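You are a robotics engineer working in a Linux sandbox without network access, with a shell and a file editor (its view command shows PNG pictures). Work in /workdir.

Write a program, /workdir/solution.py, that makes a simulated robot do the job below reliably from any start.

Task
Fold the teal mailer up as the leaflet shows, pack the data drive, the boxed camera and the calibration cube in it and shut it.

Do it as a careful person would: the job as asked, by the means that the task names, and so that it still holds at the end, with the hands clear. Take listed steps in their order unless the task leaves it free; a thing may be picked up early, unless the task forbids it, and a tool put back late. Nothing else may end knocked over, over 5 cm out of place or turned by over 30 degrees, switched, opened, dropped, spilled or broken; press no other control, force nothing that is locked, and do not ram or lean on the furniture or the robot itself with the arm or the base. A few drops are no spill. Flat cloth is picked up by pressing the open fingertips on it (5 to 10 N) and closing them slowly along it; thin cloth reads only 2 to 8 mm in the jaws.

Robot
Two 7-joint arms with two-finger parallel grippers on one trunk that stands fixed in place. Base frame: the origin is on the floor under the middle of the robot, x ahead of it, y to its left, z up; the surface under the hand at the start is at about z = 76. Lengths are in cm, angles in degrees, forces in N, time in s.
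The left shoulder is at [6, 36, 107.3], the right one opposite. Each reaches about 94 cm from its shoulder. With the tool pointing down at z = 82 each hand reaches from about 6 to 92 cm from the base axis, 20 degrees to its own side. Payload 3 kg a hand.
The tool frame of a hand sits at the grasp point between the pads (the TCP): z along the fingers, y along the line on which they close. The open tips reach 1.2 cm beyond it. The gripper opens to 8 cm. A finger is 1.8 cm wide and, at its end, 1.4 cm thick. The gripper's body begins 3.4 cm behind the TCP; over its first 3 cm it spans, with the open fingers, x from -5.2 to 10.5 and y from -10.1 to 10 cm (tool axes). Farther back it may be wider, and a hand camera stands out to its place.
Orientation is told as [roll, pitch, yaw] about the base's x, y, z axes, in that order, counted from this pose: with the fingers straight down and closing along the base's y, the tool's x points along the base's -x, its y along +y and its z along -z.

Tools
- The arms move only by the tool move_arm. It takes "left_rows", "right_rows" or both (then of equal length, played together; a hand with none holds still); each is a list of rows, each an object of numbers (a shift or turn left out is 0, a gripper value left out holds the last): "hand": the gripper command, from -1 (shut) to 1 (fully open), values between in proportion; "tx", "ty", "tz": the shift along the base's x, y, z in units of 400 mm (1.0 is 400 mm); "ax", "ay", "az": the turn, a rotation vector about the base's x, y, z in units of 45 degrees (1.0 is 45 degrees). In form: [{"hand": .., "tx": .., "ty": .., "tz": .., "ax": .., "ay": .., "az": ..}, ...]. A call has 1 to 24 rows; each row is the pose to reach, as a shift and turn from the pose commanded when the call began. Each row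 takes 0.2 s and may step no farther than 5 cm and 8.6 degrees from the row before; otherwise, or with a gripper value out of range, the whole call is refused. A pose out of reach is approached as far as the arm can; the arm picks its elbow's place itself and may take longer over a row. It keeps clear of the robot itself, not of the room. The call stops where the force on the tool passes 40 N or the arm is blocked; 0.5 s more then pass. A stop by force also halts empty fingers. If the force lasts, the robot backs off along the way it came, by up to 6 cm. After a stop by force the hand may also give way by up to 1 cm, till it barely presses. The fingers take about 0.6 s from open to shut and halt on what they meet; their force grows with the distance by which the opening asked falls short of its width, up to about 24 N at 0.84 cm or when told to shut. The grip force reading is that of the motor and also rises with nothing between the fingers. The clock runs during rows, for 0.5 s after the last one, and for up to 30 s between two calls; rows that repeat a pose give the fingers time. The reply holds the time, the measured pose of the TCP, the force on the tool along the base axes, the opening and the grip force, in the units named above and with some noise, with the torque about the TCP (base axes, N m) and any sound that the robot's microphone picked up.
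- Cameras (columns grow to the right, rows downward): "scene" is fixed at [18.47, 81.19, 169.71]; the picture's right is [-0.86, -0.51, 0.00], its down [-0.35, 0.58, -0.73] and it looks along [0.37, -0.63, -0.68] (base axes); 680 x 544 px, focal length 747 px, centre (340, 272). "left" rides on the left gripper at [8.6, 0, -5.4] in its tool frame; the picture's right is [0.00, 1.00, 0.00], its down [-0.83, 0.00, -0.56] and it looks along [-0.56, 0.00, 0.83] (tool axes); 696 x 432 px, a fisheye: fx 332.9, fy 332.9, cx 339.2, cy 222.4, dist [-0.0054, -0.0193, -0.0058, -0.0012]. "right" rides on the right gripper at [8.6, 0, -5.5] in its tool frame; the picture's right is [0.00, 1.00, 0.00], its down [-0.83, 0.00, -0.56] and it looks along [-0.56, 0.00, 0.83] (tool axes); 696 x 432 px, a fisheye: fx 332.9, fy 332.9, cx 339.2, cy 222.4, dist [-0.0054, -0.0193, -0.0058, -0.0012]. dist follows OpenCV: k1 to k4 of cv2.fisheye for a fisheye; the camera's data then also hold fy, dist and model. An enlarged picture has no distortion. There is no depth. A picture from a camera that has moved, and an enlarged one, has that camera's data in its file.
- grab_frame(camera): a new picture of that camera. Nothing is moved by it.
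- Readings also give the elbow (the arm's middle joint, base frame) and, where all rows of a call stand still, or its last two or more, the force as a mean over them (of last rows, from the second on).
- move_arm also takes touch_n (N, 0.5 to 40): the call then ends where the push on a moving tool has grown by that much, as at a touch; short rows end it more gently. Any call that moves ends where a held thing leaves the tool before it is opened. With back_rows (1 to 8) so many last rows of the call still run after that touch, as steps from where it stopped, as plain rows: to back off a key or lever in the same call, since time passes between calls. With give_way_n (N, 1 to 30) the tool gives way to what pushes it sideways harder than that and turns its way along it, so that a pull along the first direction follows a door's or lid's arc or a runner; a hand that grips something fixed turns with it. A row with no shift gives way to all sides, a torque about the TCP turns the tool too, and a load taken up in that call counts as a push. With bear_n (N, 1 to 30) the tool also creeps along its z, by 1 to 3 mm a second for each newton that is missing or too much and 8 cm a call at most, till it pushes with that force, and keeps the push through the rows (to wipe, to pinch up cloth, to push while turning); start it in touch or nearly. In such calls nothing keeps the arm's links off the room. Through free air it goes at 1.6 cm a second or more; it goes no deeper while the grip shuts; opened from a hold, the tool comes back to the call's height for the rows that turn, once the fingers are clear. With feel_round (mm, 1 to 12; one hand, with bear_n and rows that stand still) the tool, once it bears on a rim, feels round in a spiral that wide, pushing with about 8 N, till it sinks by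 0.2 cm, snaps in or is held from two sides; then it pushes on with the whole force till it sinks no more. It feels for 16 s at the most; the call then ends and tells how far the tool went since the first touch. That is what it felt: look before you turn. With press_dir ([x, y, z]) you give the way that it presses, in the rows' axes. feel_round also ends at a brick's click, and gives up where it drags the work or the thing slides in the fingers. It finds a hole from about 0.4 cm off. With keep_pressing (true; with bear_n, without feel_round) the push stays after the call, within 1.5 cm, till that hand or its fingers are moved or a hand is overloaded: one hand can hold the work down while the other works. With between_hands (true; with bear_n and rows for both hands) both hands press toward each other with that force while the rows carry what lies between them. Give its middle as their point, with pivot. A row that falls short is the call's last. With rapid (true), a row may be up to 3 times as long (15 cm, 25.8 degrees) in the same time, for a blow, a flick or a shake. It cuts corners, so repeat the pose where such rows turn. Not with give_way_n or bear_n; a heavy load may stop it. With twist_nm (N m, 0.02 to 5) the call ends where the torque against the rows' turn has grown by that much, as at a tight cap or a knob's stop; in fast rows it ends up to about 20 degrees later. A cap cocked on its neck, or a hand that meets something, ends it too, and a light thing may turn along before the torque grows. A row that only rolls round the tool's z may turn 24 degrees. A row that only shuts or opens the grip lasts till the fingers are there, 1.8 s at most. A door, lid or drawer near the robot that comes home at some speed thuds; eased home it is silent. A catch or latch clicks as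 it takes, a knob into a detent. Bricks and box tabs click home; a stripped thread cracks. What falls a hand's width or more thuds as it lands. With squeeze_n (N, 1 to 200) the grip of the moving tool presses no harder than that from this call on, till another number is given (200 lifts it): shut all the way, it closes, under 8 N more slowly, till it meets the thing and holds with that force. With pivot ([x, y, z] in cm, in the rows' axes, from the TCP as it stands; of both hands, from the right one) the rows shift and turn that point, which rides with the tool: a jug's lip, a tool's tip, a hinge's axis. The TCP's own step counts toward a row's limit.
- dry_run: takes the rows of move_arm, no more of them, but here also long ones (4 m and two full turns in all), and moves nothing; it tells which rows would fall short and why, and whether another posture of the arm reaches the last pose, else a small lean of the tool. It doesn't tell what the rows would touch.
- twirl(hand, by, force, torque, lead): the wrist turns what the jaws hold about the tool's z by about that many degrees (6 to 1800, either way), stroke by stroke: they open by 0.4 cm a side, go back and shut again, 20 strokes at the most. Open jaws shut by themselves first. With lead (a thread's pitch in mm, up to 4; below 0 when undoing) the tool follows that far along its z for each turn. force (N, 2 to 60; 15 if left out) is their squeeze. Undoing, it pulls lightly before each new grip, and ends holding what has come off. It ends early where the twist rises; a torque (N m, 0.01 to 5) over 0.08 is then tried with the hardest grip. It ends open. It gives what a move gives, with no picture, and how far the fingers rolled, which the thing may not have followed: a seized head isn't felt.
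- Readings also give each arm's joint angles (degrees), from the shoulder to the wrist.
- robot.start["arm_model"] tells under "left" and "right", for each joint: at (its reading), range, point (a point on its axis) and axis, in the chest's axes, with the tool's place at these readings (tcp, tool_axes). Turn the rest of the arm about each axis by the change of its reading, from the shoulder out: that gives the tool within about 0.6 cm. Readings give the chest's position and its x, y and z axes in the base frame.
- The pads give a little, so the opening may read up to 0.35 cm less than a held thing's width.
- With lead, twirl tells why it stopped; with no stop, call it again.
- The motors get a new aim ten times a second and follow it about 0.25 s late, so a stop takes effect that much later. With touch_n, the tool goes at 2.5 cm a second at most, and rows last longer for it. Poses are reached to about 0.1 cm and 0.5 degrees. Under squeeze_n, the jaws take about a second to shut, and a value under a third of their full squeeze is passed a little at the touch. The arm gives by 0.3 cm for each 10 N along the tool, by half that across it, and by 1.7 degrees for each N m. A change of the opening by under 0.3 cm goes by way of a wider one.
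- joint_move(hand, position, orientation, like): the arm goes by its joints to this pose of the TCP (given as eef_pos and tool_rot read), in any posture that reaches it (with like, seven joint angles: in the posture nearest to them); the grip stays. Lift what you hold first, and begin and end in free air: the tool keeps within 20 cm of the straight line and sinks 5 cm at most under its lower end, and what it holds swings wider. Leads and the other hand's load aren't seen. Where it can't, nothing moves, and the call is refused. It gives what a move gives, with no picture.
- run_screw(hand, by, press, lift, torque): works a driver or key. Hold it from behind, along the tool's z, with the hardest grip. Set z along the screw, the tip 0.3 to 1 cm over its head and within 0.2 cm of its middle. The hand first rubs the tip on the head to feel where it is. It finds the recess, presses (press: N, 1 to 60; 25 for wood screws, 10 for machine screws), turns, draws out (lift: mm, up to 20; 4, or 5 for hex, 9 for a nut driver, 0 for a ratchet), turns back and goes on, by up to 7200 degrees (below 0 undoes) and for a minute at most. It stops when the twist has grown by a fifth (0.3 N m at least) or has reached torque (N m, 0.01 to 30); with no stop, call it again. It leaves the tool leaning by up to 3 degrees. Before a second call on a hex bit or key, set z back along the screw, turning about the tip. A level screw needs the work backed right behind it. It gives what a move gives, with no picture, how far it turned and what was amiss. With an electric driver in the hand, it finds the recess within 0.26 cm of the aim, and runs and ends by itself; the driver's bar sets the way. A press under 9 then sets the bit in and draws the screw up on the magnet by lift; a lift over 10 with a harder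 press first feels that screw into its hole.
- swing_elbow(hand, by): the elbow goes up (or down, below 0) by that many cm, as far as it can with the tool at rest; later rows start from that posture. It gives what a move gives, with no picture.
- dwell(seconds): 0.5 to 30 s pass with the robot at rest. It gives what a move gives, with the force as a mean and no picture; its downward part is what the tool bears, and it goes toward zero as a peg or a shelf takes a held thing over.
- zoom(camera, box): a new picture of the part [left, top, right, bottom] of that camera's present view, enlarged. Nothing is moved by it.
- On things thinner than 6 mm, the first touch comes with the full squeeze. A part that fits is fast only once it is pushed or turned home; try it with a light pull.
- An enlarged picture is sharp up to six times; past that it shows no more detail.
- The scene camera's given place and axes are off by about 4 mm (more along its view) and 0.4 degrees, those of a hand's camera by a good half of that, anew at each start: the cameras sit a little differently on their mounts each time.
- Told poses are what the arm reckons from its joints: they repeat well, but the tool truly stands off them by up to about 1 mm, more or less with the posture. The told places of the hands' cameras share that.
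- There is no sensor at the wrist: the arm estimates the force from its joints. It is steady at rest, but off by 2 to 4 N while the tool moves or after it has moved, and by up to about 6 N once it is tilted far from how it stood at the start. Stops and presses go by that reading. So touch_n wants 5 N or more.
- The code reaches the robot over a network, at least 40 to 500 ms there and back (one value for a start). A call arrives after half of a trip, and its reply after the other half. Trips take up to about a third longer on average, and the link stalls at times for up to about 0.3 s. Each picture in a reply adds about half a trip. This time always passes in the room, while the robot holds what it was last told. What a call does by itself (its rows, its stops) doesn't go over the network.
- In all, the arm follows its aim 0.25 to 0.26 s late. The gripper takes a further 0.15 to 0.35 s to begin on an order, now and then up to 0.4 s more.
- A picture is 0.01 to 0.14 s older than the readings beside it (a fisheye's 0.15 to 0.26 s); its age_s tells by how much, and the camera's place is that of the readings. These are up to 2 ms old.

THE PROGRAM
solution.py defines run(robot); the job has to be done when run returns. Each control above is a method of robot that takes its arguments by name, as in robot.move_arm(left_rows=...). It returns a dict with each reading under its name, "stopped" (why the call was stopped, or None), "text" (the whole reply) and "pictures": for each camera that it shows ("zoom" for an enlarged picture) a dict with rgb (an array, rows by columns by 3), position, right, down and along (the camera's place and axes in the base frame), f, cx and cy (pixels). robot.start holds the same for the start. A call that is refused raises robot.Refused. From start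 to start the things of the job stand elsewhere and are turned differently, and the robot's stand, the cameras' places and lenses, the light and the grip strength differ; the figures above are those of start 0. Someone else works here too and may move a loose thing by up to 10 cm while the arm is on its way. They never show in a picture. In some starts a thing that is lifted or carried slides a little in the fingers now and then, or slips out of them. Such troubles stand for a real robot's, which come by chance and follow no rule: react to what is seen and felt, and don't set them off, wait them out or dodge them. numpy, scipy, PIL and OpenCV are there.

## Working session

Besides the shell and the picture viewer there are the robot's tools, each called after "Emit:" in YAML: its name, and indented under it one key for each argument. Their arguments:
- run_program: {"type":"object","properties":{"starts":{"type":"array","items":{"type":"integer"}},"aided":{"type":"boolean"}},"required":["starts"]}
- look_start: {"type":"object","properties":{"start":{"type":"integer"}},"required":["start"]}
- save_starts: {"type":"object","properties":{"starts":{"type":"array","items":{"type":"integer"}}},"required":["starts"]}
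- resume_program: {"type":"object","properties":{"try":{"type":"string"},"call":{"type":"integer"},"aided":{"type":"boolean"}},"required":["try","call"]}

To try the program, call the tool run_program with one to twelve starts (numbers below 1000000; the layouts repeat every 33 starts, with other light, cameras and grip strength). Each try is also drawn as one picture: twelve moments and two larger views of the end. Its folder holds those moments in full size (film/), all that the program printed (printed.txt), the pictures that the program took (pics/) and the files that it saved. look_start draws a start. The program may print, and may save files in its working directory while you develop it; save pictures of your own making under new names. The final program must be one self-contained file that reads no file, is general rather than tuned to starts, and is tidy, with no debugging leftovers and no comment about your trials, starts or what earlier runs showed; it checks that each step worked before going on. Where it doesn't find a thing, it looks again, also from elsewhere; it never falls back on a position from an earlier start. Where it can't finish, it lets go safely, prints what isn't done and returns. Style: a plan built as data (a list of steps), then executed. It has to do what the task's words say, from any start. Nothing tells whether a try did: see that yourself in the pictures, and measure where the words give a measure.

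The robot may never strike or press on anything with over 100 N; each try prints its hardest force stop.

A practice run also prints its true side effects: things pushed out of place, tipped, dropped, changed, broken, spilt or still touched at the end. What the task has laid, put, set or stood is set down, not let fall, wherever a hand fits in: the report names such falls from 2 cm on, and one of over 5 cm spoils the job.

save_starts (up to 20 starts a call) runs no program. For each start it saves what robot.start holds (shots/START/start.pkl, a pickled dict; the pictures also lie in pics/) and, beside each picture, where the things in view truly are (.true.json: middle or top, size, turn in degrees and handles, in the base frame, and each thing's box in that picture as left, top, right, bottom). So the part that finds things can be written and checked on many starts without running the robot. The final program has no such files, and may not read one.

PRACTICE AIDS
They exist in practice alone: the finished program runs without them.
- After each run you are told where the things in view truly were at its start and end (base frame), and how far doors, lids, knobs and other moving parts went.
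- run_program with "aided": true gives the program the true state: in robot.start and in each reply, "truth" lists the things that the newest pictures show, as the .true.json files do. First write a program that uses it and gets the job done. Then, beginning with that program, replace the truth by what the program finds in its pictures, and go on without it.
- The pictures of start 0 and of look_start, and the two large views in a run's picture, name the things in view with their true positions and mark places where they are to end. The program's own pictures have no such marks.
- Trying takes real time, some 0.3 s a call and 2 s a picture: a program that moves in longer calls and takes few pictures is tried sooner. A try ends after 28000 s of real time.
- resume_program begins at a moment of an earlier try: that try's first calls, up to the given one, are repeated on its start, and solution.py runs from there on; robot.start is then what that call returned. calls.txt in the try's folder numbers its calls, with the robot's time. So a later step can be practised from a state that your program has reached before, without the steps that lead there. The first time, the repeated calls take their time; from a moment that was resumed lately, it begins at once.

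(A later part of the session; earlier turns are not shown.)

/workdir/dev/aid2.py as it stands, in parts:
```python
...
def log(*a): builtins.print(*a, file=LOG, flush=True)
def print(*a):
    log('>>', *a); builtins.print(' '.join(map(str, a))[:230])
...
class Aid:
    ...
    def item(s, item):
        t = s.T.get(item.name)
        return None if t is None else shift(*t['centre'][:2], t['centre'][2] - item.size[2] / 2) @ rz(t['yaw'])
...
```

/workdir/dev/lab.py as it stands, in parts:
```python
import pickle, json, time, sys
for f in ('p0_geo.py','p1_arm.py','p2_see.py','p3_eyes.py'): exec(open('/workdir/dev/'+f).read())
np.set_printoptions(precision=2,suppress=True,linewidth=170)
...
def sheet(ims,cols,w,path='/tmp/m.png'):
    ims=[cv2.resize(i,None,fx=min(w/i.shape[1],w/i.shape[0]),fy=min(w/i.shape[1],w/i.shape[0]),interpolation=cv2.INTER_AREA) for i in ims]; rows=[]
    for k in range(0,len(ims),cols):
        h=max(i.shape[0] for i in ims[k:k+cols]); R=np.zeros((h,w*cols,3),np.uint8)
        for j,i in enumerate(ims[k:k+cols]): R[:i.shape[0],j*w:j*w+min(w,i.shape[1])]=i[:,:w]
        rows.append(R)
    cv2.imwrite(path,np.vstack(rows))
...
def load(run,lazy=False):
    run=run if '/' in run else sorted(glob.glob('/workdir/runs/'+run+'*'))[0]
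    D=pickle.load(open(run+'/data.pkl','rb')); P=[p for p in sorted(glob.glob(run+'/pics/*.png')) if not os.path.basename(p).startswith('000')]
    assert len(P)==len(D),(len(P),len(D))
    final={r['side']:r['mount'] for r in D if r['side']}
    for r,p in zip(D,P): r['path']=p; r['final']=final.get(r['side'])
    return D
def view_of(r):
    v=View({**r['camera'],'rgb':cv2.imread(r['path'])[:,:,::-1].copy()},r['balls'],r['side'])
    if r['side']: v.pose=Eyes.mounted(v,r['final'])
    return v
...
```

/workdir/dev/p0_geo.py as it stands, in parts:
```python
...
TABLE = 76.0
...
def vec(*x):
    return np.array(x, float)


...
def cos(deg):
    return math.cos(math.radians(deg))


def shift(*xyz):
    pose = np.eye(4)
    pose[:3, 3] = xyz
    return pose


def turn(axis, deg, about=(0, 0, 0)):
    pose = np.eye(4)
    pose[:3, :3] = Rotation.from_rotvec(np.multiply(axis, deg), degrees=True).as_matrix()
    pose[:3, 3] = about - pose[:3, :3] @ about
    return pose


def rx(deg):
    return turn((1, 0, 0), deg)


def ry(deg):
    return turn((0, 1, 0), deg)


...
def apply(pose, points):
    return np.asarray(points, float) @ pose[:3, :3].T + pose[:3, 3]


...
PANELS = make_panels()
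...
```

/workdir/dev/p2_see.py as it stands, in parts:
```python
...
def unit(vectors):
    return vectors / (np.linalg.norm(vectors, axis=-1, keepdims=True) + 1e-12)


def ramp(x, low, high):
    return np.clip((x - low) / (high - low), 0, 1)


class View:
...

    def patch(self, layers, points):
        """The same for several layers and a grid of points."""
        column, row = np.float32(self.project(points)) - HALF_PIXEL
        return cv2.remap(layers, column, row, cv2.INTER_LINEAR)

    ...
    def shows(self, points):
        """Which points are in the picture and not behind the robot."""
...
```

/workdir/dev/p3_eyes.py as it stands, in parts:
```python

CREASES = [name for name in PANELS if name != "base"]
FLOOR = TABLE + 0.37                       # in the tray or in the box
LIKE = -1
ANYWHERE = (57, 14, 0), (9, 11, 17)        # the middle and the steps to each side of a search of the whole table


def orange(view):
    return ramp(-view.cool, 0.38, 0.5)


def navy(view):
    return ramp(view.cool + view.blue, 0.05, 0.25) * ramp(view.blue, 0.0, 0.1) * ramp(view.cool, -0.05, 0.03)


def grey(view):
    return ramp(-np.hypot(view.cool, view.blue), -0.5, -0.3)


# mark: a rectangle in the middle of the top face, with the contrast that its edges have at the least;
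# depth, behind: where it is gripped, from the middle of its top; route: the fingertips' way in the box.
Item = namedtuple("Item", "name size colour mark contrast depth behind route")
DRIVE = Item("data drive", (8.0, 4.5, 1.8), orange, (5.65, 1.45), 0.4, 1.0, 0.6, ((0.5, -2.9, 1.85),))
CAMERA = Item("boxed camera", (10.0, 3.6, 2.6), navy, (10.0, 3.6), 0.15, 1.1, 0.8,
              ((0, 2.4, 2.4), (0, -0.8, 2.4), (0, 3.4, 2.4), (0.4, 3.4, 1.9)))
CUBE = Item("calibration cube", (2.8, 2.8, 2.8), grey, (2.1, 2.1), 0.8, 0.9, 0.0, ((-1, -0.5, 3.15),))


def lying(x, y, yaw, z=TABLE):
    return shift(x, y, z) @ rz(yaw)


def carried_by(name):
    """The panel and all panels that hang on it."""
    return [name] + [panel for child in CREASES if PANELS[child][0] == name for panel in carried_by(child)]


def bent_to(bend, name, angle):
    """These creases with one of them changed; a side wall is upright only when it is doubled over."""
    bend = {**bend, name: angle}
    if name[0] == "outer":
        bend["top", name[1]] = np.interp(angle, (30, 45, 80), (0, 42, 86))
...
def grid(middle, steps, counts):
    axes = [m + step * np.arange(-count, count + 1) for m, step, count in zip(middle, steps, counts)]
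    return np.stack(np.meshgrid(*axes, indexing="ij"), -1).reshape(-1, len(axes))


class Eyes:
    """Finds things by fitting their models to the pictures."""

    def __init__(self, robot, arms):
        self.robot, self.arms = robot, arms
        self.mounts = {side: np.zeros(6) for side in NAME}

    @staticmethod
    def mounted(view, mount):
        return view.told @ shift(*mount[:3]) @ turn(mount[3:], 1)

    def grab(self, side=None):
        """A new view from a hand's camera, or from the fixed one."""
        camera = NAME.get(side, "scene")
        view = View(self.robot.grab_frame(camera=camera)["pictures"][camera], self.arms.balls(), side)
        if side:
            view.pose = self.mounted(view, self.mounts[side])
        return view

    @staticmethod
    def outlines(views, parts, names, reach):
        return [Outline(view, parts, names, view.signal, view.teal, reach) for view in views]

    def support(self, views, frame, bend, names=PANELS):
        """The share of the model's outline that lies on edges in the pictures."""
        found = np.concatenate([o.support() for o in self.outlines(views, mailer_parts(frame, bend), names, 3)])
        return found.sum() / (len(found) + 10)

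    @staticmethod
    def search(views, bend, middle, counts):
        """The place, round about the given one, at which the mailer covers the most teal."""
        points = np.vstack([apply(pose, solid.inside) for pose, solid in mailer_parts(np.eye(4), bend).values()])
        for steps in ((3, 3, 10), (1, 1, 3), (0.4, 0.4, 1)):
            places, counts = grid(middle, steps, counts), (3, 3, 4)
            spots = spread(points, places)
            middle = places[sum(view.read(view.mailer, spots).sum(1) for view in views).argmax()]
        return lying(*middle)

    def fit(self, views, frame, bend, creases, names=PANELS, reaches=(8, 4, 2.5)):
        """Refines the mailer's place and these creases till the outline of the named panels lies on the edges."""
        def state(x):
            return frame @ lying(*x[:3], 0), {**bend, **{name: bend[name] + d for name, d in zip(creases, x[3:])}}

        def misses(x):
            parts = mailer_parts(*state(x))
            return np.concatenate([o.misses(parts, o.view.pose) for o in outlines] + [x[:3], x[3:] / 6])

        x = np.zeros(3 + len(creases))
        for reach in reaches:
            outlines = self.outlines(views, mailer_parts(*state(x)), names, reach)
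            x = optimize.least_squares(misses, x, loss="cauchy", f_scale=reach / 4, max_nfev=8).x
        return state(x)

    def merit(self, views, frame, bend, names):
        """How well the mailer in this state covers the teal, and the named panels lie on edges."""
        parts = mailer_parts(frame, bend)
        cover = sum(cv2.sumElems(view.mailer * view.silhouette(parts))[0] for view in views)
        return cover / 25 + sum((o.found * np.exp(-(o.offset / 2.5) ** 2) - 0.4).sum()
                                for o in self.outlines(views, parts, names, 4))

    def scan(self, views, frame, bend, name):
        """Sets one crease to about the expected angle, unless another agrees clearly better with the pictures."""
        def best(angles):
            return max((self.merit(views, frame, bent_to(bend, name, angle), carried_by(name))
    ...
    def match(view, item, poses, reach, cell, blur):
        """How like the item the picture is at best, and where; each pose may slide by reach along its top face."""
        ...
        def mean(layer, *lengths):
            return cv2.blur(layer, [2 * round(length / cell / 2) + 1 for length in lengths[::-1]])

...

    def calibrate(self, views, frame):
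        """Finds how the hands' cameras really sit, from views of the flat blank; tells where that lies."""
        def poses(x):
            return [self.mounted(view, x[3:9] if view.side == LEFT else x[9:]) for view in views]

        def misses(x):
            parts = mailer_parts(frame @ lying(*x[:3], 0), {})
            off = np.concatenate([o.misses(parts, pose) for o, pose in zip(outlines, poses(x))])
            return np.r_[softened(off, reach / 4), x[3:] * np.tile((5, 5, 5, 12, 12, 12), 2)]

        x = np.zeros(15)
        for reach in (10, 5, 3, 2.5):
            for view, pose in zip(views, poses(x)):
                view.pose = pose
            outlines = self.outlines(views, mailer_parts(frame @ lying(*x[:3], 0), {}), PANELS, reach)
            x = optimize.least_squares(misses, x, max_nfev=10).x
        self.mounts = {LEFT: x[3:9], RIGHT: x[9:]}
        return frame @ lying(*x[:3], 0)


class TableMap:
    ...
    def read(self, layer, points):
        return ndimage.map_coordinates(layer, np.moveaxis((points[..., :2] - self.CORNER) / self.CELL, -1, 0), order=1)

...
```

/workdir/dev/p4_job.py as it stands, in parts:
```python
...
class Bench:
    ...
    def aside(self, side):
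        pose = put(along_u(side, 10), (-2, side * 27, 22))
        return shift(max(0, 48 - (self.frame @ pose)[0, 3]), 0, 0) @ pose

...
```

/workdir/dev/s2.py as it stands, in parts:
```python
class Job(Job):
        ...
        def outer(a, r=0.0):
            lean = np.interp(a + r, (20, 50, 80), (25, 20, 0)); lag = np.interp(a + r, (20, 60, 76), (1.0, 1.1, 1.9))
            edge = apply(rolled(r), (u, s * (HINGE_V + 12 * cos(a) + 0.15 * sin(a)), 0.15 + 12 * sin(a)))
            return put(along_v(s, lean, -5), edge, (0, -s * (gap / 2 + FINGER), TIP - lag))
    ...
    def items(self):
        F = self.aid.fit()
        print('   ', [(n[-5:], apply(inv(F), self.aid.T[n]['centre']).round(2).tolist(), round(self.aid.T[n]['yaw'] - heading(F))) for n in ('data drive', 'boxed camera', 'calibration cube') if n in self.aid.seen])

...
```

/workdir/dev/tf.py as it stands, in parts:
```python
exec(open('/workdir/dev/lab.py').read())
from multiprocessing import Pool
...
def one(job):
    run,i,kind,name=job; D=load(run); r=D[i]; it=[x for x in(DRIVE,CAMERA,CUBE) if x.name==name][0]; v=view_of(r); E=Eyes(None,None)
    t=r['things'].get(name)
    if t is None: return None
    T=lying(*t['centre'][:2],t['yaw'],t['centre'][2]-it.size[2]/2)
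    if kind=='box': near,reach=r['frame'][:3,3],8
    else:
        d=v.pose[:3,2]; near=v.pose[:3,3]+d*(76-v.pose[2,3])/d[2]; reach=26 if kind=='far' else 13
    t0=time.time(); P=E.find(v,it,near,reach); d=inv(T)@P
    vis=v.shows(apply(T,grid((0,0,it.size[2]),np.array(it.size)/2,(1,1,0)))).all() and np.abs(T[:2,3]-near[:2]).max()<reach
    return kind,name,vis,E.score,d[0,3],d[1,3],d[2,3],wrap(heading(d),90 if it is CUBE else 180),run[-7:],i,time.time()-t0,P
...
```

View /tmp/m.png

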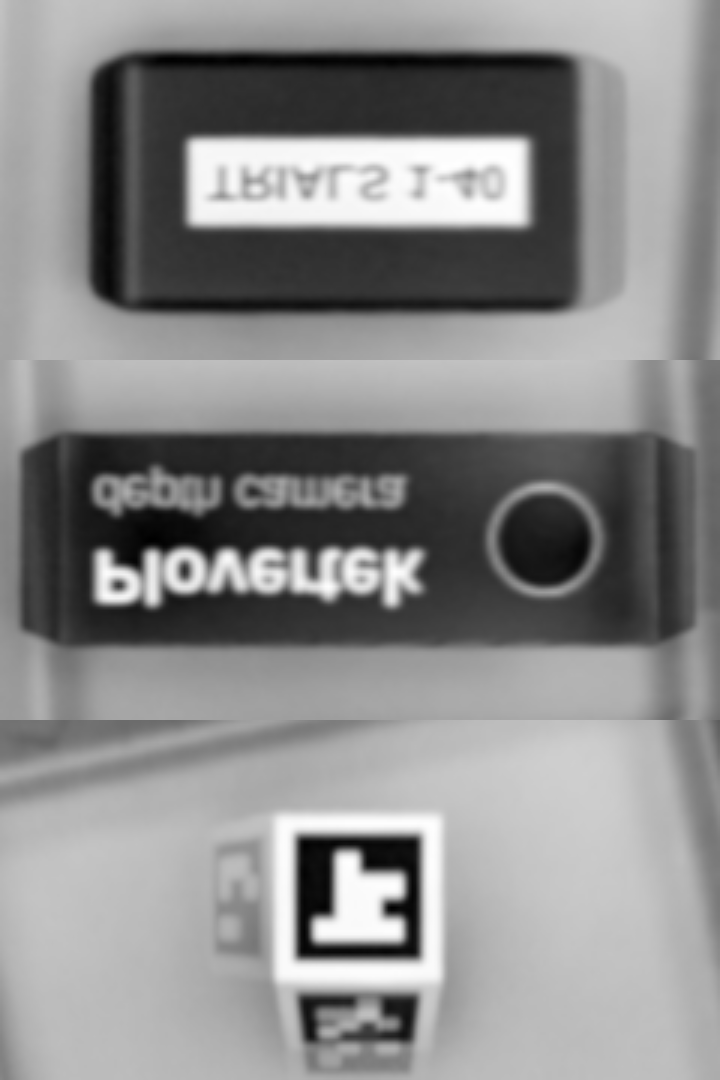

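```bash
cd /workdir/dev; python - <<'E'
import pickle,numpy as np,cv2
from scipy import ndimage
D=pickle.load(open('/tmp/tp.pkl','rb'))
off={'data drive':(-.03,.04),'boxed camera':(-.03,0),'calibration cube':(-.03,-.045)}
for k,(n,m) in {'data drive':(28,14),'boxed camera':(38,13),'calibration cube':(11,11)}.items():
    a=ndimage.gaussian_filter(D[k],1.6)
    x=(np.arange(n)-(n-1)/2)*.25+off[k][0]; y=(np.arange(m)-(m-1)/2)*.25+off[k][1]
    X,Y=np.meshgrid((x+6)/.05-.5,(y+3)/.05-.5,indexing='ij')
    t=ndimage.map_coordinates(a,[X,Y],order=1)
    lo=np.percentile(t,45 if k!='calibration cube' else 10); hi=np.percentile(t,99)
    q=np.clip(np.round((t-lo)/(hi-lo)*6),0,6).astype(int)
    print(k,t.min(),lo,hi)
    for row in q.T[::-1]: print(''.join('.:-=+*#'[v] for v in row))
E
```

```text
data drive -0.8016346 -0.649383 1.680499
............................
............................
............................
.................::::::::...
..-**********************-..
..-#****#################=..
..-#**+*+*+**#**#**#*+**#=..
..-#**+***++*#**#**#*+**#=..
..-######################=..
..-**********************-..
............................
............................
............................
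............................
boxed camera -1.1440583 -0.3231488 2.3594937
..........................:::::::.....
......................................
.-**=+..........--.:-+:.......:::.....
.=********=***+###*#+#*:....:-:::-....
.=#+=##-#*#*#**++*#**#*.....-.....-...
.-=..++*=-*:**===***=++:...::.....:...
...........................:.......:..
...........................::.....:...
..-:...:-....:.::.::::......-.....-...
.--+====--.--=======-=......:--:--:...
.:---=--::.--=-::----=:......:---::...
.....:......................:::::::..:
...........................:::::::::.:
calibration cube -1.4370033 -1.0575123 0.9774247
###########
#=:------=#
#::=====::#
#:=#####=:#
#:.:###-.:#
#:..###+-:#
#:..####=:#
#:..#+:..:#
#:..=-...:#
#=:::::::=#
###########
```

```bash
cd /workdir/dev; python - <<'E'
s=open('p3_eyes.py').read()
a=s.index('CREASES = '); b=s.index('def lying(')
s=s[:a]+'''CREASES = [name for name in PANELS if name != "base"]
ANYWHERE = (57, 14, 0), (9, 11, 17)        # the middle and the steps to each side of a search of the whole table
TRAY_FLOOR = TABLE + 0.38
CELL = 0.25


def shades(drawing):
    """The print on a top face, from a drawing with one letter to a cell, darkest to lightest."""
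    rows = [[".:-=+*#".index(letter) for letter in row] for row in drawing.split()]
    return np.float32(rows[::-1]).T


# depth, behind: where an item is gripped, from the middle of its top; route: the fingertips' way in the box.
Item = namedtuple("Item", "name size depth behind route drawing")
DRIVE = Item("data drive", (8.0, 4.5, 1.8), 1.0, 0.6, ((0.5, -2.9, 1.85),), """
    ............................
    ............................
    ............................
    ...::::::::::::::::::::::...
    ..-**********************-..
    ..=######################=..
    ..=#********************#=..
    ..=#********************#=..
    ..=######################=..
    ..-**********************-..
    ...::::::::::::::::::::::...
    ............................
    ............................
    ............................""")
CAMERA = Item("boxed camera", (10.0, 3.6, 2.6), 1.1, 0.8,
              ((0, 2.4, 2.4), (0, -0.8, 2.4), (0, 3.4, 2.4), (0.4, 3.4, 1.9)), """
    ......................................
    ......................................
    .-**=+..........--.:-+:.......:::.....
    .=********=***+###*#+#*:....:-:::-....
    .=#+=##-#*#*#**++*#**#*.....-.....-...
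    .-=..++*=-*:**===***=++:...::.....:...
    ...........................:.......:..
    ...........................::.....:...
    ..-:...:-....:.::.::::......-.....-...
    .--+====--.--=======-=......:--:--:...
    .:---=--::.--=-::----=:.......:::.....
    .....:................................
    ......................................""")
CUBE = Item("calibration cube", (2.8, 2.8, 2.8), 0.9, 0.0, ((-1, -0.5, 3.15),), """
    ###########
    #=-------=#
    #-.:::::.-#
    #-:=====:-#
    #-:=====:-#
    #-:=====:-#
    #-:=====:-#
    #-:=====:-#
    #-.:::::.-#
    #=-------=#
    ###########""")


'''+s[b:]
a=s.index('    @staticmethod\n    def match('); b=s.index('    def calibrate(')
s=s[:a]+'''    @staticmethod
    def lightness(view, near):
        """The picture's whiteness, about as coarse at this point as the drawings are."""
        grain = 0.4 * CELL * view.picture["f"] / np.linalg.norm(near - view.pose[:3, 3])
        return cv2.GaussianBlur(np.log(view.rgb.min(2) + 20), (0, 0), grain)

    @staticmethod
    def top_face(item, counts):
        middle = (np.array(counts) - 1) / 2
        return np.dstack([(np.indices(counts).transpose(1, 2, 0) - middle) * CELL, np.full(counts, item.size[2])])

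    def align(self, view, item, pose, freedoms, part=slice(None)):
        """Moves the item in the given ways till its print agrees best with the picture; tells how well it does."""
        layer, wanted = self.lightness(view, pose[:3, 3]), shades(item.drawing)
        face, wanted = self.top_face(item, wanted.shape)[part], wanted[part].ravel()

        def moved(x):
            change = x @ np.array(freedoms)
            return pose @ shift(*change[:3]) @ turn(change[3:], 1)

        def unlike(x):
            seen = view.read(layer, apply(moved(x), face), layer.mean()).ravel()
            return -unit(seen - seen.mean()) @ unit(wanted - wanted.mean())

        simplex = np.vstack([np.zeros(len(freedoms)), np.eye(len(freedoms))])
        best = optimize.minimize(unlike, simplex[0], method="Nelder-Mead",
                                 options=dict(initial_simplex=simplex, xatol=0.03, fatol=1e-4))
        return -best.fun, moved(best.x)

    def find(self, view, item, near, reach):
        """The pose of the middle of the item's underside, if it is seen within reach of this point."""
        layer, wanted, matches = self.lightness(view, vec(*near[:2], TABLE)), shades(item.drawing), []
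        area = self.top_face(item, tuple(np.add(wanted.shape, 2 * round(reach / CELL))))
        for yaw in range(0, {DRIVE: 180, CAMERA: 360, CUBE: 90}[item], 5):
            pose = lying(*near[:2], yaw, TRAY_FLOOR)
            patch = view.patch(layer, apply(pose, area))
            likeness = cv2.matchTemplate(patch, wanted, cv2.TM_CCOEFF_NORMED)
            likeness *= ramp(cv2.matchTemplate(patch, wanted - wanted.mean(), cv2.TM_CCORR) / wanted.var() / wanted.size, 0.03, 0.07)
            best = np.unravel_index(likeness.argmax(), likeness.shape)
            matches.append((likeness[best], pose @ shift(*(np.multiply(best, CELL) - reach), 0)))
        poses = []
        for _, pose in sorted(matches, key=lambda match: -match[0])[:4]:
            if view.read(view.wood, apply(pose, grid((0, 0, 0), np.add(item.size, 2) / 2, (1, 1, 0)))).mean() > 0.6:
                pose[2, 3] = TABLE
            poses.append(self.align(view, item, pose, ON_TABLE))
        self.score, pose = max(poses, key=lambda match: match[0])
        return pose if self.score > LIKE else None

'''+s[b:]
s=s.replace('CELL = 0.25\n','CELL = 0.25\nLIKE = -1\nON_TABLE = (0.15, 0, 0, 0, 0, 0), (0, 0.15, 0, 0, 0, 0), (0, 0, 0, 0, 0, 2)\n',1)
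open('p3_eyes.py','w').write(s)
s=open('p2_see.py').read()
s=s.replace('''    def patch(self, layers, points):
        """The same for several layers and a grid of points."""''','''    def patch(self, layer, points):
        """The same for a grid of points."""''').replace('cv2.remap(layers, column, row, cv2.INTER_LINEAR)','cv2.remap(layer, column, row, cv2.INTER_LINEAR, borderMode=cv2.BORDER_REPLICATE)')
open('p2_see.py','w').write(s)
E
export OMP_NUM_THREADS=1; time python tf.py '060*' '061_start15' '062*' '063*'
```

```text
far  drive 31 score [0.96 0.97 0.99] rms [0.12 0.2  0.02 0.68] max [0.4  0.78 0.02 2.05] | false [0.84 0.84 0.83] missed []
far camera 25 score [0.67 0.7  0.85] rms [0.13 0.2  0.02 0.69] max [0.31 0.8  0.02 2.06] | false [0.68 0.68 0.67] missed [('start17', 37, 0.48), ('start17', 41, 0.52)]
far n cube 28 score [0.71 0.73 0.77] rms [0.14 0.1  0.02 0.95] max [0.56 0.21 0.02 2.49] | false [0.82 0.79 0.76] missed [('start12', 1, 0.76), ('start12', 4, 0.6), ('_start9', 1, 0.74), ('start14', 4, 0.63), ('start16', 1, 0.79), ('start18', 1, 0.75)]
near  drive 5 score [0.99 0.99 0.99] rms [0.15 0.11 0.02 0.53] max [0.21 0.19 0.02 0.84] | false [0.84 0.78 0.78] missed []
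near camera 8 score [0.63 0.64 0.85] rms [0.11 0.1  0.02 0.74] max [0.17 0.15 0.02 1.3 ] | false [0.64 0.64 0.64] missed [('start12', 44, 0.63), ('start17', 38, 0.52)]
near n cube 10 score [0.79 0.8  0.81] rms [0.12 0.06 0.02 0.92] max [0.26 0.15 0.02 1.34] | false [0.66 0.65 0.63] missed [('start15', 37, 0.66), ('start17', 42, 0.63)]
box  drive 30 score [0.96 0.96 0.97] rms [0.12 0.1  0.08 0.43] max [0.23 0.19 0.08 0.82] | false [] missed []
box camera 16 score [0.71 0.73 0.78] rms [0.12 0.11 0.08 0.83] max [0.19 0.24 0.08 1.46] | false [0.62 0.59 0.52] missed [('start12', 49, 0.59), ('start12', 50, 0.51), ('start12', 53, 0.62), ('start12', 54, 0.52)]
box n cube 4 score [0.66 0.67 0.7 ] rms [0.11 0.05 0.08 0.48] max [0.18 0.1  0.08 0.91] | false [0.73 0.71 0.67] missed [('_start1', 44, 0.66), ('_start1', 45, 0.73), ('start12', 53, 0.66), ('start17', 47, 0.67), ('_start6', 41, 0.64), ('_start6', 42, 0.66)]
0.37483763694763184
real	0m39.888s
user	1m17.326s
sys	0m1.519s
```

```bash
cd /workdir/dev; cat > /tmp/v.py <<'E'
exec(open('/workdir/dev/lab.py').read())
ims=[]
for run,i,it in [('062_start17',37,CAMERA),('062_start17',38,CAMERA),('062_start12',44,CAMERA),('062_start12',49,CAMERA),('062_start12',54,CAMERA),('062_start1',44,CUBE),('062_start17',42,CUBE),('062_start6',41,CUBE),('061_start15',37,CUBE)]:
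    r=load('/workdir/runs/'+run)[i]; v=view_of(r); t=r['things'][it.name]; T=lying(*t['centre'][:2],t['yaw'],t['centre'][2]-it.size[2]/2)
    g=grid((0,0,it.size[2]),(0.05,0.05,0),(130,70,0)).reshape(261,141,3)
    p=v.patch(v.picture['rgb'],apply(T,g)); ims.append(np.ascontiguousarray(p.transpose(1,0,2)[::-1,:,::-1]))
sheet(ims,3,330)
E
python /tmp/v.py
```

```text
(no output)
```

View /tmp/m.png

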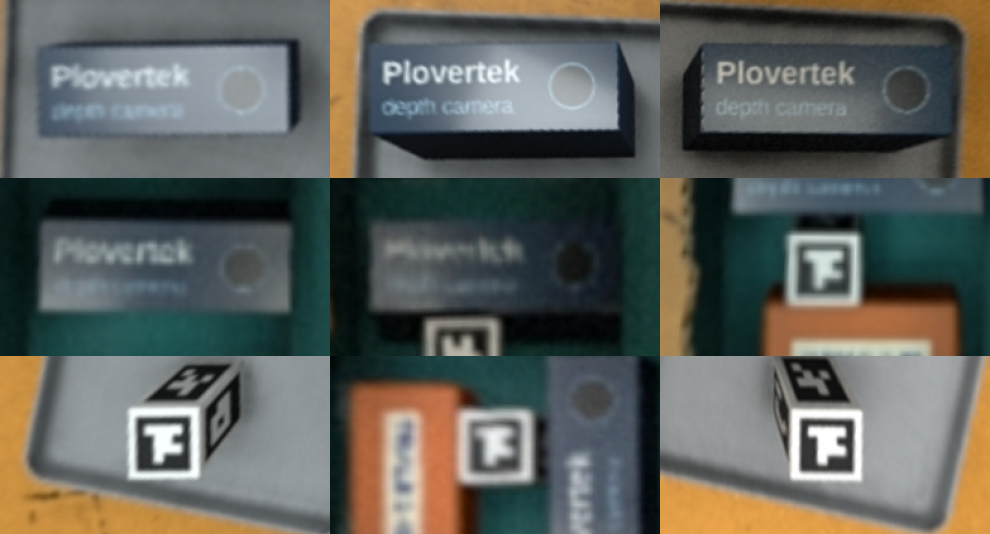

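```bash
cd /workdir/dev; cat > /tmp/v.py <<'E'
exec(open('/workdir/dev/lab.py').read())
print(cv2.__version__,hasattr(cv2,'aruco'))
ims=[]
for run,i in [('062_start17',42),('061_start15',37),('062_start12',51),('062_start6',39)]:
  D=load('/workdir/runs/'+run)
  for i,r in enumerate(D):
    if r['by'][1]!='pick': continue
    v=view_of(r); it=CUBE; t=r['things'][it.name]; T=lying(*t['centre'][:2],t['yaw'],t['centre'][2])
    for R in (np.eye(4),rx(90),rx(-90),ry(90),ry(-90)):
        F=T@R
        if (v.pose[:3,3]-apply(F,(0,0,1.4)))@F[:3,2]<3 or not v.shows(F[:3,3][None])[0]: continue
        g=grid((0,0,1.4),(0.03,0.03,0),(46,46,0)).reshape(93,93,3)
        p=v.patch(v.picture['rgb'],apply(F,g)); p=np.ascontiguousarray(p.transpose(1,0,2)[::-1,:,::-1]); ims.append(p)
        if hasattr(cv2,'aruco'):
            q=cv2.copyMakeBorder(p,10,10,10,10,cv2.BORDER_REPLICATE)
            for d in ('DICT_4X4_1000',):
                c,ids,_=cv2.aruco.ArucoDetector(cv2.aruco.getPredefinedDictionary(getattr(cv2.aruco,d))).detectMarkers(q); print(None if ids is None else ids.ravel(),end=' ')
sheet(ims[:30],10,93)
E
python /tmp/v.py
```

```text
4.12.0 True
None None None None None None None [554] None None None None None None None [554] None None None None None None None None None None None None None None None [554] 
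```

View /tmp/m.png

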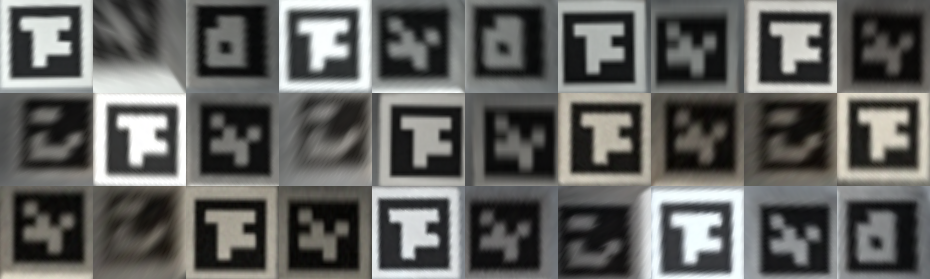

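```bash
cd /workdir/dev; python - <<'E'
s=open('p3_eyes.py').read()
a=s.index('    ###########\n    #=-------=#'); b=s.index('def lying(')
s=s[:a]+'''    ###########
    #=:------=#
    #::=====::#
    #:=#####=:#
    #:.:###-.:#
    #:..###+-:#
    #:..####=:#
    #:..#+:..:#
    #:..=-...:#
    #=:::::::=#
    ###########""")


'''+s[b:]
s=s.replace('''def shades(drawing):''','''def detail(patch):
    """A patch of cells without its sheen and shading."""
    return patch - cv2.GaussianBlur(patch, (0, 0), SIG, borderType=cv2.BORDER_REFLECT)


def shades(drawing):''').replace('CELL = 0.25\n','CELL = 0.25\nimport os; SIG=float(os.environ.get("SIG",3))\n',1)
s=s.replace("face, wanted = self.top_face(item, wanted.shape)[part], wanted[part].ravel()","face, wanted = self.top_face(item, wanted.shape)[part], unit(detail(wanted[part]).ravel())")
s=s.replace('''            seen = view.read(layer, apply(moved(x), face), layer.mean()).ravel()
            return -unit(seen - seen.mean()) @ unit(wanted - wanted.mean())''','''            return -unit(detail(view.read(layer, apply(moved(x), face))).ravel()) @ wanted''')
s=s.replace("vec(*near[:2], TABLE)), shades(item.drawing), []","vec(*near[:2], TABLE)), detail(shades(item.drawing)), []")
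s=s.replace("{DRIVE: 180, CAMERA: 360, CUBE: 90}[item]","360").replace("patch = view.patch(layer, apply(pose, area))","patch = detail(view.patch(layer, apply(pose, area)))")
s=s.replace("wanted.size, 0.03, 0.07)","wanted.size, 0.01, 0.04)")
open('p3_eyes.py','w').write(s)
E
export OMP_NUM_THREADS=1; for S in 1.5 3; do SIG=$S python tf.py '060*' '061_start15' '062*' '063*'; done
```

```text
far  drive 29 score [0.78 0.86 0.96] rms [0.13 0.2  0.02 0.63] max [0.41 0.78 0.02 1.84] | false [0.71 0.69 0.69] missed []
far camera 30 score [0.7  0.77 0.85] rms [0.12 0.2  0.02 0.61] max [0.3  0.79 0.02 1.83] | false [0.63 0.63 0.62] missed [('start17', 37, 0.48), ('start18', 1, 0.55)]
far n cube 40 score [0.79 0.83 0.91] rms [0.15 0.18 0.02 0.77] max [0.55 0.72 0.02 2.75] | false [0.7  0.61 0.61] missed [('start14', 4, 0.59)]
near  drive 5 score [0.97 0.97 0.98] rms [0.14 0.1  0.02 0.57] max [0.18 0.19 0.02 0.97] | false [0.61 0.6  0.59] missed []
near camera 9 score [0.84 0.85 0.93] rms [0.11 0.09 0.02 0.56] max [0.17 0.14 0.02 0.84] | false [0.59 0.53 0.53] missed [('start12', 44, 0.53)]
near n cube 13 score [0.95 0.96 0.98] rms [0.12 0.06 0.02 0.51] max [0.23 0.14 0.02 0.79] | false [0.66 0.65] missed [('start17', 42, 0.65)]
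box  drive 30 score [0.87 0.88 0.92] rms [0.11 0.1  0.08 0.47] max [0.2  0.2  0.08 1.04] | false [] missed []
box camera 9 score [0.76 0.78 0.84] rms [0.08 0.14 0.08 0.56] max [0.16 0.26 0.08 0.98] | false [0.59 0.57 0.56] missed [('start15', 42, 0.49), ('_start1', 40, 0.59), ('_start1', 44, 0.52), ('start12', 49, 0.56), ('start12', 50, 0.56), ('start12', 53, 0.53)]
box n cube 10 score [0.82 0.83 0.86] rms [0.09 0.07 0.08 0.66] max [0.19 0.14 0.08 1.  ] | false [0.67 0.64 0.62] missed []
0.8999273777008057
far  drive 29 score [0.92 0.94 0.98] rms [0.13 0.2  0.02 0.64] max [0.42 0.78 0.02 1.9 ] | false [0.79 0.79 0.78] missed []
far camera 31 score [0.79 0.84 0.9 ] rms [0.13 0.19 0.02 0.65] max [0.3  0.79 0.02 1.88] | false [0.71 0.7  0.7 ] missed [('start18', 1, 0.52)]
far n cube 40 score [0.83 0.87 0.93] rms [0.15 0.18 0.02 0.78] max [0.55 0.72 0.02 2.64] | false [0.68 0.64 0.61] missed [('start14', 4, 0.56)]
near  drive 5 score [0.98 0.98 0.99] rms [0.15 0.1  0.02 0.57] max [0.19 0.18 0.02 0.92] | false [0.74 0.73 0.71] missed []
near camera 8 score [0.84 0.88 0.92] rms [0.11 0.09 0.02 0.56] max [0.17 0.14 0.02 0.93] | false [0.66 0.62 0.62] missed [('start12', 44, 0.61), ('start17', 38, 0.58)]
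near n cube 13 score [0.96 0.97 0.98] rms [0.12 0.06 0.02 0.53] max [0.23 0.14 0.02 0.82] | false [0.67 0.67] missed [('start17', 42, 0.67)]
box  drive 30 score [0.94 0.94 0.97] rms [0.11 0.1  0.08 0.45] max [0.2  0.19 0.08 0.84] | false [] missed []
box camera 9 score [0.8  0.83 0.88] rms [0.07 0.14 0.08 0.59] max [0.16 0.26 0.08 1.06] | false [0.6 0.6 0.6] missed [('start15', 38, 0.6), ('start15', 42, 0.6), ('_start1', 40, 0.47), ('_start1', 44, 0.47), ('start12', 49, 0.6), ('start12', 50, 0.48)]
box n cube 10 score [0.85 0.85 0.88] rms [0.09 0.07 0.08 0.71] max [0.19 0.14 0.08 1.13] | false [0.66 0.65 0.63] missed []
0.966890811920166
```

```bash
cd /workdir/dev; sed -i "s/np.abs(T\[:2,3\]-near\[:2\]).max()<reach/np.linalg.norm(T[:2,3]-near[:2])<reach/" tf.py; cat > /tmp/v.py <<'E'
exec(open('/workdir/dev/lab.py').read())
ims=[]; E=Eyes(None,None)
for run,i,it in [('061_start15',38,CAMERA),('061_start15',42,CAMERA),('062_start1',40,CAMERA),('062_start1',44,CAMERA),('062_start12',49,CAMERA),('062_start12',50,CAMERA),('062_start12',44,CAMERA),('062_start17',38,CAMERA),('063_start18',1,CAMERA),('063_start14',4,CUBE)]:
    r=load('/workdir/runs/'+run)[i]; v=view_of(r); t=r['things'][it.name]; T=lying(*t['centre'][:2],t['yaw'],t['centre'][2]-it.size[2]/2)
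    print(run,i,E.align(v,it,T,ON_TABLE)[0])
    g=grid((0,0,it.size[2]),(0.05,0.05,0),(130,70,0)).reshape(261,141,3)
    p=v.patch(v.picture['rgb'],apply(T,g)); ims.append(np.ascontiguousarray(p.transpose(1,0,2)[::-1,:,::-1]))
sheet(ims,4,261)
E
python /tmp/v.py
```

```text
061_start15 38 0.8911683559417725
061_start15 42 0.8929609060287476
062_start1 40 0.8906975388526917
062_start1 44 0.8826664686203003
062_start12 49 0.8524731397628784
062_start12 50 0.7959522008895874
062_start12 44 0.846472442150116
062_start17 38 0.8337838649749756
063_start18 1 0.8800544738769531
063_start14 4 0.8592247366905212
```

View /tmp/m.png

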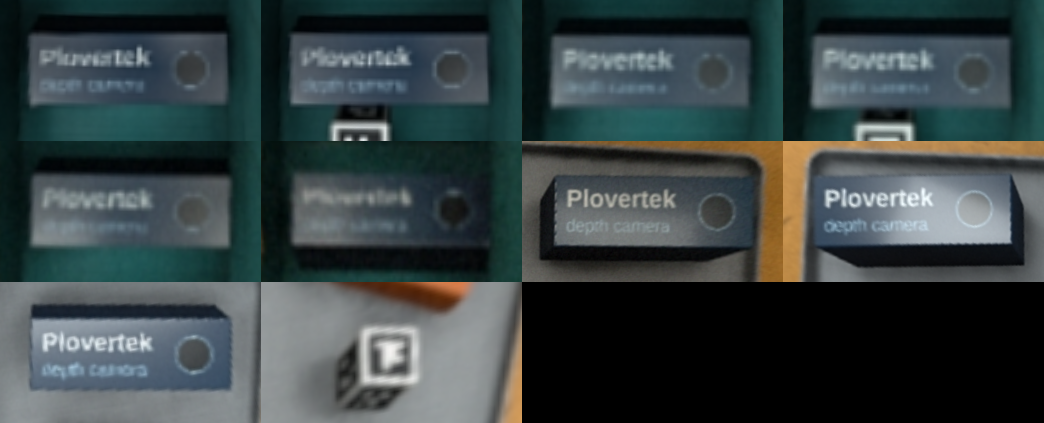

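```bash
cd /workdir/dev; python - <<'E'
s=open('p3_eyes.py').read()
a=s.index('    def align('); b=s.index('    def calibrate(')
s=s[:a]+'''    def align(self, view, item, pose, freedoms, part=slice(None)):
        """Moves the item in the given ways till its print agrees best with the picture; tells how well it does."""
        layer, wanted = self.lightness(view, pose[:3, 3]), shades(item.drawing)
        face, wanted = self.top_face(item, wanted.shape)[part], detail(wanted[part])

        def moved(x):
            change = x @ np.array(freedoms)
            return pose @ shift(*change[:3]) @ turn(change[3:], 1)

        simplex = np.vstack([np.zeros(len(freedoms)), np.eye(len(freedoms))])
        best = optimize.minimize(lambda x: -likeness(view.read(layer, apply(moved(x), face)), wanted), simplex[0],
                                 method="Nelder-Mead", options=dict(initial_simplex=simplex, xatol=0.03, fatol=1e-4))
        return -best.fun, moved(best.x)

    def find(self, view, item, near, reach):
        """The pose of the middle of the item's underside, if it is seen within reach of this point."""
        layer, wanted, matches = self.lightness(view, vec(*near[:2], TABLE)), detail(shades(item.drawing)), []
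        area = self.top_face(item, tuple(np.add(wanted.shape, 2 * round(reach / CELL))))
        for yaw in range(0, 360, 5):
            pose = lying(*near[:2], yaw, TRAY_FLOOR)
            patch = view.patch(layer, apply(pose, area))
            busy = cv2.matchTemplate(detail(patch) ** 2 + 1e-3, np.ones_like(wanted), cv2.TM_CCORR)
            rough = cv2.matchTemplate(detail(patch), wanted, cv2.TM_CCORR) / busy ** POW
            spots = zip(*np.unravel_index(np.argpartition(-rough.ravel(), 30)[:30], rough.shape))
            like, i, j = max((likeness(patch[i:i + len(wanted), j:j + len(wanted.T)], wanted), i, j) for i, j in spots)
            matches.append((like, pose @ shift(i * CELL - reach, j * CELL - reach, 0)))
        poses = []
        for _, pose in sorted(matches, key=lambda match: -match[0])[:4]:
            if view.read(view.wood, apply(pose, grid((0, 0, 0), np.add(item.size, 2) / 2, (1, 1, 0)))).mean() > 0.6:
                pose[2, 3] = TABLE
            poses.append(self.align(view, item, pose, ON_TABLE))
        self.score, pose = max(poses, key=lambda match: match[0])
        return pose if self.score > LIKE else None

'''+s[b:]
s=s.replace('''def shades(drawing):''','''def likeness(patch, wanted):
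    return unit(detail(patch).ravel()) @ unit(wanted.ravel())


def shades(drawing):''').replace('SIG=float(','POW=float(os.environ.get("POW",.5)); SIG=float(')
open('p3_eyes.py','w').write(s)
E
export OMP_NUM_THREADS=1; for S in "2 .5" "3 .5"; do set -- $S; SIG=$1 POW=$2 python tf.py '060*' '061_start15' '062*' '063*'; done
```

```text
far  drive 29 score [0.85 0.89 0.97] rms [0.13 0.2  0.02 0.64] max [0.42 0.78 0.02 1.87] | false [0.73 0.72 0.72] missed []
far camera 32 score [0.75 0.81 0.88] rms [0.12 0.19 0.02 0.62] max [0.3  0.79 0.02 1.83] | false [0.68 0.67 0.67] missed []
far n cube 38 score [0.82 0.86 0.92] rms [0.15 0.18 0.02 0.77] max [0.55 0.72 0.02 2.66] | false [0.72 0.71 0.69] missed []
near  drive 5 score [0.97 0.98 0.99] rms [0.14 0.1  0.02 0.58] max [0.18 0.19 0.02 0.97] | false [0.65 0.61 0.6 ] missed []
near camera 9 score [0.85 0.85 0.93] rms [0.11 0.09 0.02 0.57] max [0.17 0.14 0.02 0.87] | false [0.65 0.62 0.59] missed [('start12', 44, 0.59)]
near n cube 13 score [0.97 0.98 0.98] rms [0.12 0.07 0.02 0.51] max [0.23 0.14 0.02 0.82] | false [0.68 0.67] missed []
box  drive 30 score [0.9  0.91 0.94] rms [0.11 0.1  0.08 0.46] max [0.2  0.19 0.08 0.99] | false [] missed []
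box camera 11 score [0.77 0.77 0.86] rms [0.07 0.13 0.08 0.56] max [0.16 0.26 0.08 1.04] | false [0.62 0.62 0.61] missed [('start15', 42, 0.55), ('_start1', 40, 0.62), ('_start1', 44, 0.55), ('start12', 49, 0.58), ('start12', 53, 0.57), ('start17', 43, 0.59)]
box n cube 10 score [0.84 0.85 0.88] rms [0.09 0.07 0.08 0.69] max [0.19 0.14 0.08 1.08] | false [0.69 0.68 0.68] missed []
0.3937516212463379
far  drive 29 score [0.92 0.94 0.98] rms [0.13 0.2  0.02 0.64] max [0.42 0.78 0.02 1.9 ] | false [0.79 0.79 0.79] missed []
far camera 32 score [0.79 0.84 0.89] rms [0.12 0.19 0.02 0.64] max [0.3  0.79 0.02 1.88] | false [0.71 0.7  0.7 ] missed []
far n cube 39 score [0.83 0.87 0.93] rms [0.15 0.18 0.02 0.78] max [0.55 0.72 0.02 2.63] | false [0.69 0.68 0.67] missed []
near  drive 5 score [0.98 0.98 0.99] rms [0.15 0.1  0.02 0.57] max [0.19 0.18 0.02 0.92] | false [0.75 0.73 0.72] missed []
near camera 9 score [0.84 0.84 0.91] rms [0.11 0.09 0.02 0.56] max [0.17 0.14 0.02 0.93] | false [0.66 0.64 0.63] missed [('start12', 44, 0.61)]
near n cube 13 score [0.97 0.98 0.98] rms [0.12 0.07 0.02 0.51] max [0.23 0.14 0.02 0.82] | false [0.67 0.67] missed []
box  drive 30 score [0.94 0.94 0.97] rms [0.11 0.1  0.08 0.45] max [0.2  0.19 0.08 0.84] | false [] missed []
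box camera 9 score [0.8  0.83 0.88] rms [0.07 0.14 0.08 0.6 ] max [0.16 0.26 0.08 1.08] | false [0.61 0.6  0.6 ] missed [('start15', 38, 0.6), ('start15', 42, 0.6), ('_start1', 40, 0.6), ('_start1', 44, 0.6), ('start12', 49, 0.6), ('start12', 50, 0.56)]
box n cube 10 score [0.85 0.85 0.88] rms [0.09 0.07 0.08 0.71] max [0.19 0.14 0.08 1.13] | false [0.66 0.65 0.65] missed []
0.4384949207305908
```

```bash
cd /workdir/dev; python - <<'E'
s=open('p3_eyes.py').read()
a=s.index('def detail('); b=s.index('# depth, behind')
s=s[:a]+'''class Print:
    """What is printed on a top face, from a drawing with one letter to a cell, darkest to lightest."""

    def __init__(self, drawing, part=slice(None)):
        shades = np.float32([[".:-=+*#".index(letter) for letter in row] for row in drawing.split()][::-1]).T
        self.cells, shades = cells(shades.shape)[part], shades[part]
        waves = [[unit(np.cos(np.pi * k * (np.arange(n) + 0.5) / n)) for k in range(1 + n // WAVE)] for n in shades.shape]
        self.sheens = np.float32([np.outer(a, b) for a in waves[0] for b in waves[1]])
        shades = shades - np.tensordot(np.tensordot(self.sheens, shades), self.sheens, 1)
        self.shades = shades / np.linalg.norm(shades)

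    def likeness(self, patch):
        """The correlation with each window of a patch of cells, smooth changes of brightness left aside."""
        def fit(layer, pattern):
            return cv2.matchTemplate(layer, pattern, cv2.TM_CCORR)

        patch = np.float32(patch - patch.mean())
        rest = fit(patch ** 2 + EPS, np.ones_like(self.shades)) - sum(fit(patch, sheen) ** 2 for sheen in self.sheens)
        return fit(patch, self.shades) / np.sqrt(np.maximum(rest, 1e-2))


def cells(counts):
    """The middles of so many cells, round about the origin."""
    return np.dstack([(np.indices(counts).transpose(1, 2, 0) - (np.array(counts) - 1) / 2) * CELL, np.zeros(counts)])


'''+s[b:]
a=s.index('    @staticmethod\n    def top_face('); b=s.index('    def calibrate(')
s=s[:a]+'''    def align(self, view, item, pose, freedoms, part=slice(None)):
        """Moves the item in the given ways till its print agrees best with the picture; tells how well it does."""
        layer, face = self.lightness(view, pose[:3, 3]), Print(item.drawing, part)

        def moved(x):
            change = x @ np.array(freedoms)
            return pose @ shift(*change[:3]) @ turn(change[3:], 1)

        def unlike(x):
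            return -face.likeness(view.read(layer, apply(moved(x), face.cells + (0, 0, item.size[2])))).item()

        simplex = np.vstack([np.zeros(len(freedoms)), np.eye(len(freedoms))])
        best = optimize.minimize(unlike, simplex[0], method="Nelder-Mead",
                                 options=dict(initial_simplex=simplex, xatol=0.03, fatol=1e-3))
        return -best.fun, moved(best.x)

    def find(self, view, item, near, reach):
        """The pose of the middle of the item's underside, if it is seen within reach of this point."""
        layer, face, matches = self.lightness(view, vec(*near[:2], TABLE)), Print(item.drawing), []
        area = cells(tuple(np.add(face.shades.shape, 2 * round(reach / CELL)))) + (0, 0, item.size[2])
        for yaw in range(0, 360, 5):
            pose = lying(*near[:2], yaw, TRAY_FLOOR)
            likeness = face.likeness(view.patch(layer, apply(pose, area)))
            best = np.unravel_index(likeness.argmax(), likeness.shape)
            matches.append((likeness[best], pose @ shift(*(np.multiply(best, CELL) - reach), 0)))
        poses = []
        for _, pose in sorted(matches, key=lambda match: -match[0])[:4]:
            if view.read(view.wood, apply(pose, grid((0, 0, 0), np.add(item.size, 2) / 2, (1, 1, 0)))).mean() > 0.6:
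                pose[2, 3] = TABLE
            poses.append(self.align(view, item, pose, ON_TABLE))
        self.score, pose = max(poses, key=lambda match: match[0])
        return pose if self.score > LIKE else None

'''+s[b:]
s=s.replace('POW=float(os.environ.get("POW",.5)); SIG=float(os.environ.get("SIG",3))','EPS=float(os.environ.get("EPS",2e-4)); WAVE=int(os.environ.get("WAVE",8))')
open('p3_eyes.py','w').write(s)
E
export OMP_NUM_THREADS=1; for S in 6 10; do WAVE=$S python tf.py '060*' '061_start15' '062*' '063*'; done
```

```text
far  drive 28 score [0.77 0.85 0.96] rms [0.13 0.2  0.02 0.64] max [0.42 0.78 0.02 1.93] | false [0.61 0.6  0.59] missed []
far camera 32 score [0.79 0.85 0.91] rms [0.12 0.19 0.02 0.65] max [0.3  0.8  0.02 1.9 ] | false [0.75 0.75 0.75] missed []
far n cube 39 score [0.83 0.87 0.93] rms [0.15 0.18 0.02 0.78] max [0.55 0.72 0.02 2.61] | false [0.66 0.65 0.64] missed []
near  drive 5 score [0.96 0.97 0.98] rms [0.14 0.1  0.02 0.58] max [0.19 0.18 0.02 0.92] | false [0.55 0.53 0.53] missed []
near camera 10 score [0.85 0.87 0.94] rms [0.11 0.09 0.02 0.58] max [0.17 0.14 0.02 0.87] | false [0.7  0.69 0.69] missed []
near n cube 13 score [0.97 0.98 0.98] rms [0.12 0.07 0.02 0.5 ] max [0.23 0.14 0.02 0.8 ] | false [0.65 0.65] missed []
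box  drive 30 score [0.85 0.86 0.93] rms [0.11 0.1  0.08 0.44] max [0.2  0.19 0.08 0.85] | false [] missed []
box camera 20 score [0.8  0.84 0.89] rms [0.08 0.11 0.08 0.57] max [0.16 0.26 0.08 1.02] | false [0.73 0.73 0.7 ] missed []
box n cube 10 score [0.85 0.85 0.88] rms [0.09 0.07 0.08 0.67] max [0.19 0.14 0.08 1.17] | false [0.69 0.68 0.67] missed []
1.8460750579833984
far  drive 29 score [0.96 0.97 0.99] rms [0.13 0.2  0.02 0.63] max [0.42 0.78 0.02 1.95] | false [0.88 0.87 0.87] missed []
far camera 31 score [0.79 0.83 0.9 ] rms [0.13 0.19 0.02 0.65] max [0.31 0.79 0.02 1.84] | false [0.71 0.71 0.71] missed []
far n cube 39 score [0.83 0.87 0.93] rms [0.15 0.18 0.02 0.78] max [0.55 0.72 0.02 2.61] | false [0.66 0.65 0.64] missed []
near  drive 5 score [0.99 0.99 0.99] rms [0.15 0.1  0.02 0.58] max [0.19 0.18 0.02 0.92] | false [0.84 0.84 0.84] missed []
near camera 10 score [0.85 0.85 0.9 ] rms [0.11 0.09 0.02 0.57] max [0.17 0.14 0.02 0.95] | false [0.67 0.65 0.64] missed []
near n cube 13 score [0.97 0.98 0.98] rms [0.12 0.07 0.02 0.5 ] max [0.23 0.14 0.02 0.8 ] | false [0.65 0.65] missed []
box  drive 30 score [0.97 0.97 0.98] rms [0.11 0.1  0.08 0.45] max [0.21 0.19 0.08 0.86] | false [] missed []
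box camera 20 score [0.82 0.84 0.89] rms [0.08 0.11 0.08 0.53] max [0.15 0.26 0.08 1.05] | false [0.67 0.66 0.65] missed []
box n cube 10 score [0.85 0.85 0.88] rms [0.09 0.07 0.08 0.67] max [0.19 0.14 0.08 1.17] | false [0.69 0.68 0.67] missed []
1.0072839260101318
```

```bash
cd /workdir/dev; python - <<'E'
exec(open('/workdir/dev/lab.py').read())
R=pickle.load(open('/tmp/tf.pkl','rb'))
for r in R:
    if r[0]=='near' and np.hypot(r[4],r[5])<.9:
        run=[x for x in glob.glob('/workdir/runs/06[012]*') if x.endswith(r[8])][-1]; D=load(run)[r[9]]; t=D['things'][r[1]]; T=D['tools'][-1]
        if np.linalg.norm(T[:2,3]-t['centre'][:2])<5: print(r[8],r[1][-6:],t['centre'],T[:3,:3].T@(r[-1][:3,3]-t['centre'])*(1,1,0),round(r[7],1))
E
```

```text
start15  drive [53.2, -29.2, 77.3] [-0.19  0.1   0.  ] -0.9
start15 camera [47.6, -24.2, 77.7] [-0.1   0.09  0.  ] -0.9
start15 n cube [58.4, -33.8, 77.8] [-0.06  0.24  0.  ] -0.6
_start1  drive [60.1, -10.7, 77.3] [ 0.07 -0.05  0.  ] 0.3
_start1 camera [60.8, -3.2, 77.7] [ 0.09 -0.05  0.  ] 0.1
_start1 n cube [59.4, -17.7, 77.8] [0.08 0.02 0.  ] 0.4
start12  drive [76.8, -3.6, 77.3] [-0.17  0.02  0.  ] -0.6
start12 camera [69.3, -3.9, 77.7] [-0.03  0.01  0.  ] -0.6
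start12 n cube [83.8, -3.2, 77.8] [ 0.36 -0.07  0.  ] -0.1
start17  drive [61.3, -29.9, 77.3] [-0.14 -0.18  0.  ] 0.6
start17 camera [54.2, -32.6, 77.7] [-0.11 -0.09  0.  ] 0.4
start17 n cube [67.8, -27.5, 77.8] [-0.05 -0.17  0.  ] 0.7
_start6  drive [53.1, -28.2, 77.3] [ 0.15 -0.07  0.  ] 0.3
_start6 camera [45.7, -29.7, 77.7] [-0.08  0.12  0.  ] 0.3
_start6 n cube [59.9, -26.9, 77.8] [-0.08 -0.04  0.  ] 0.3
```

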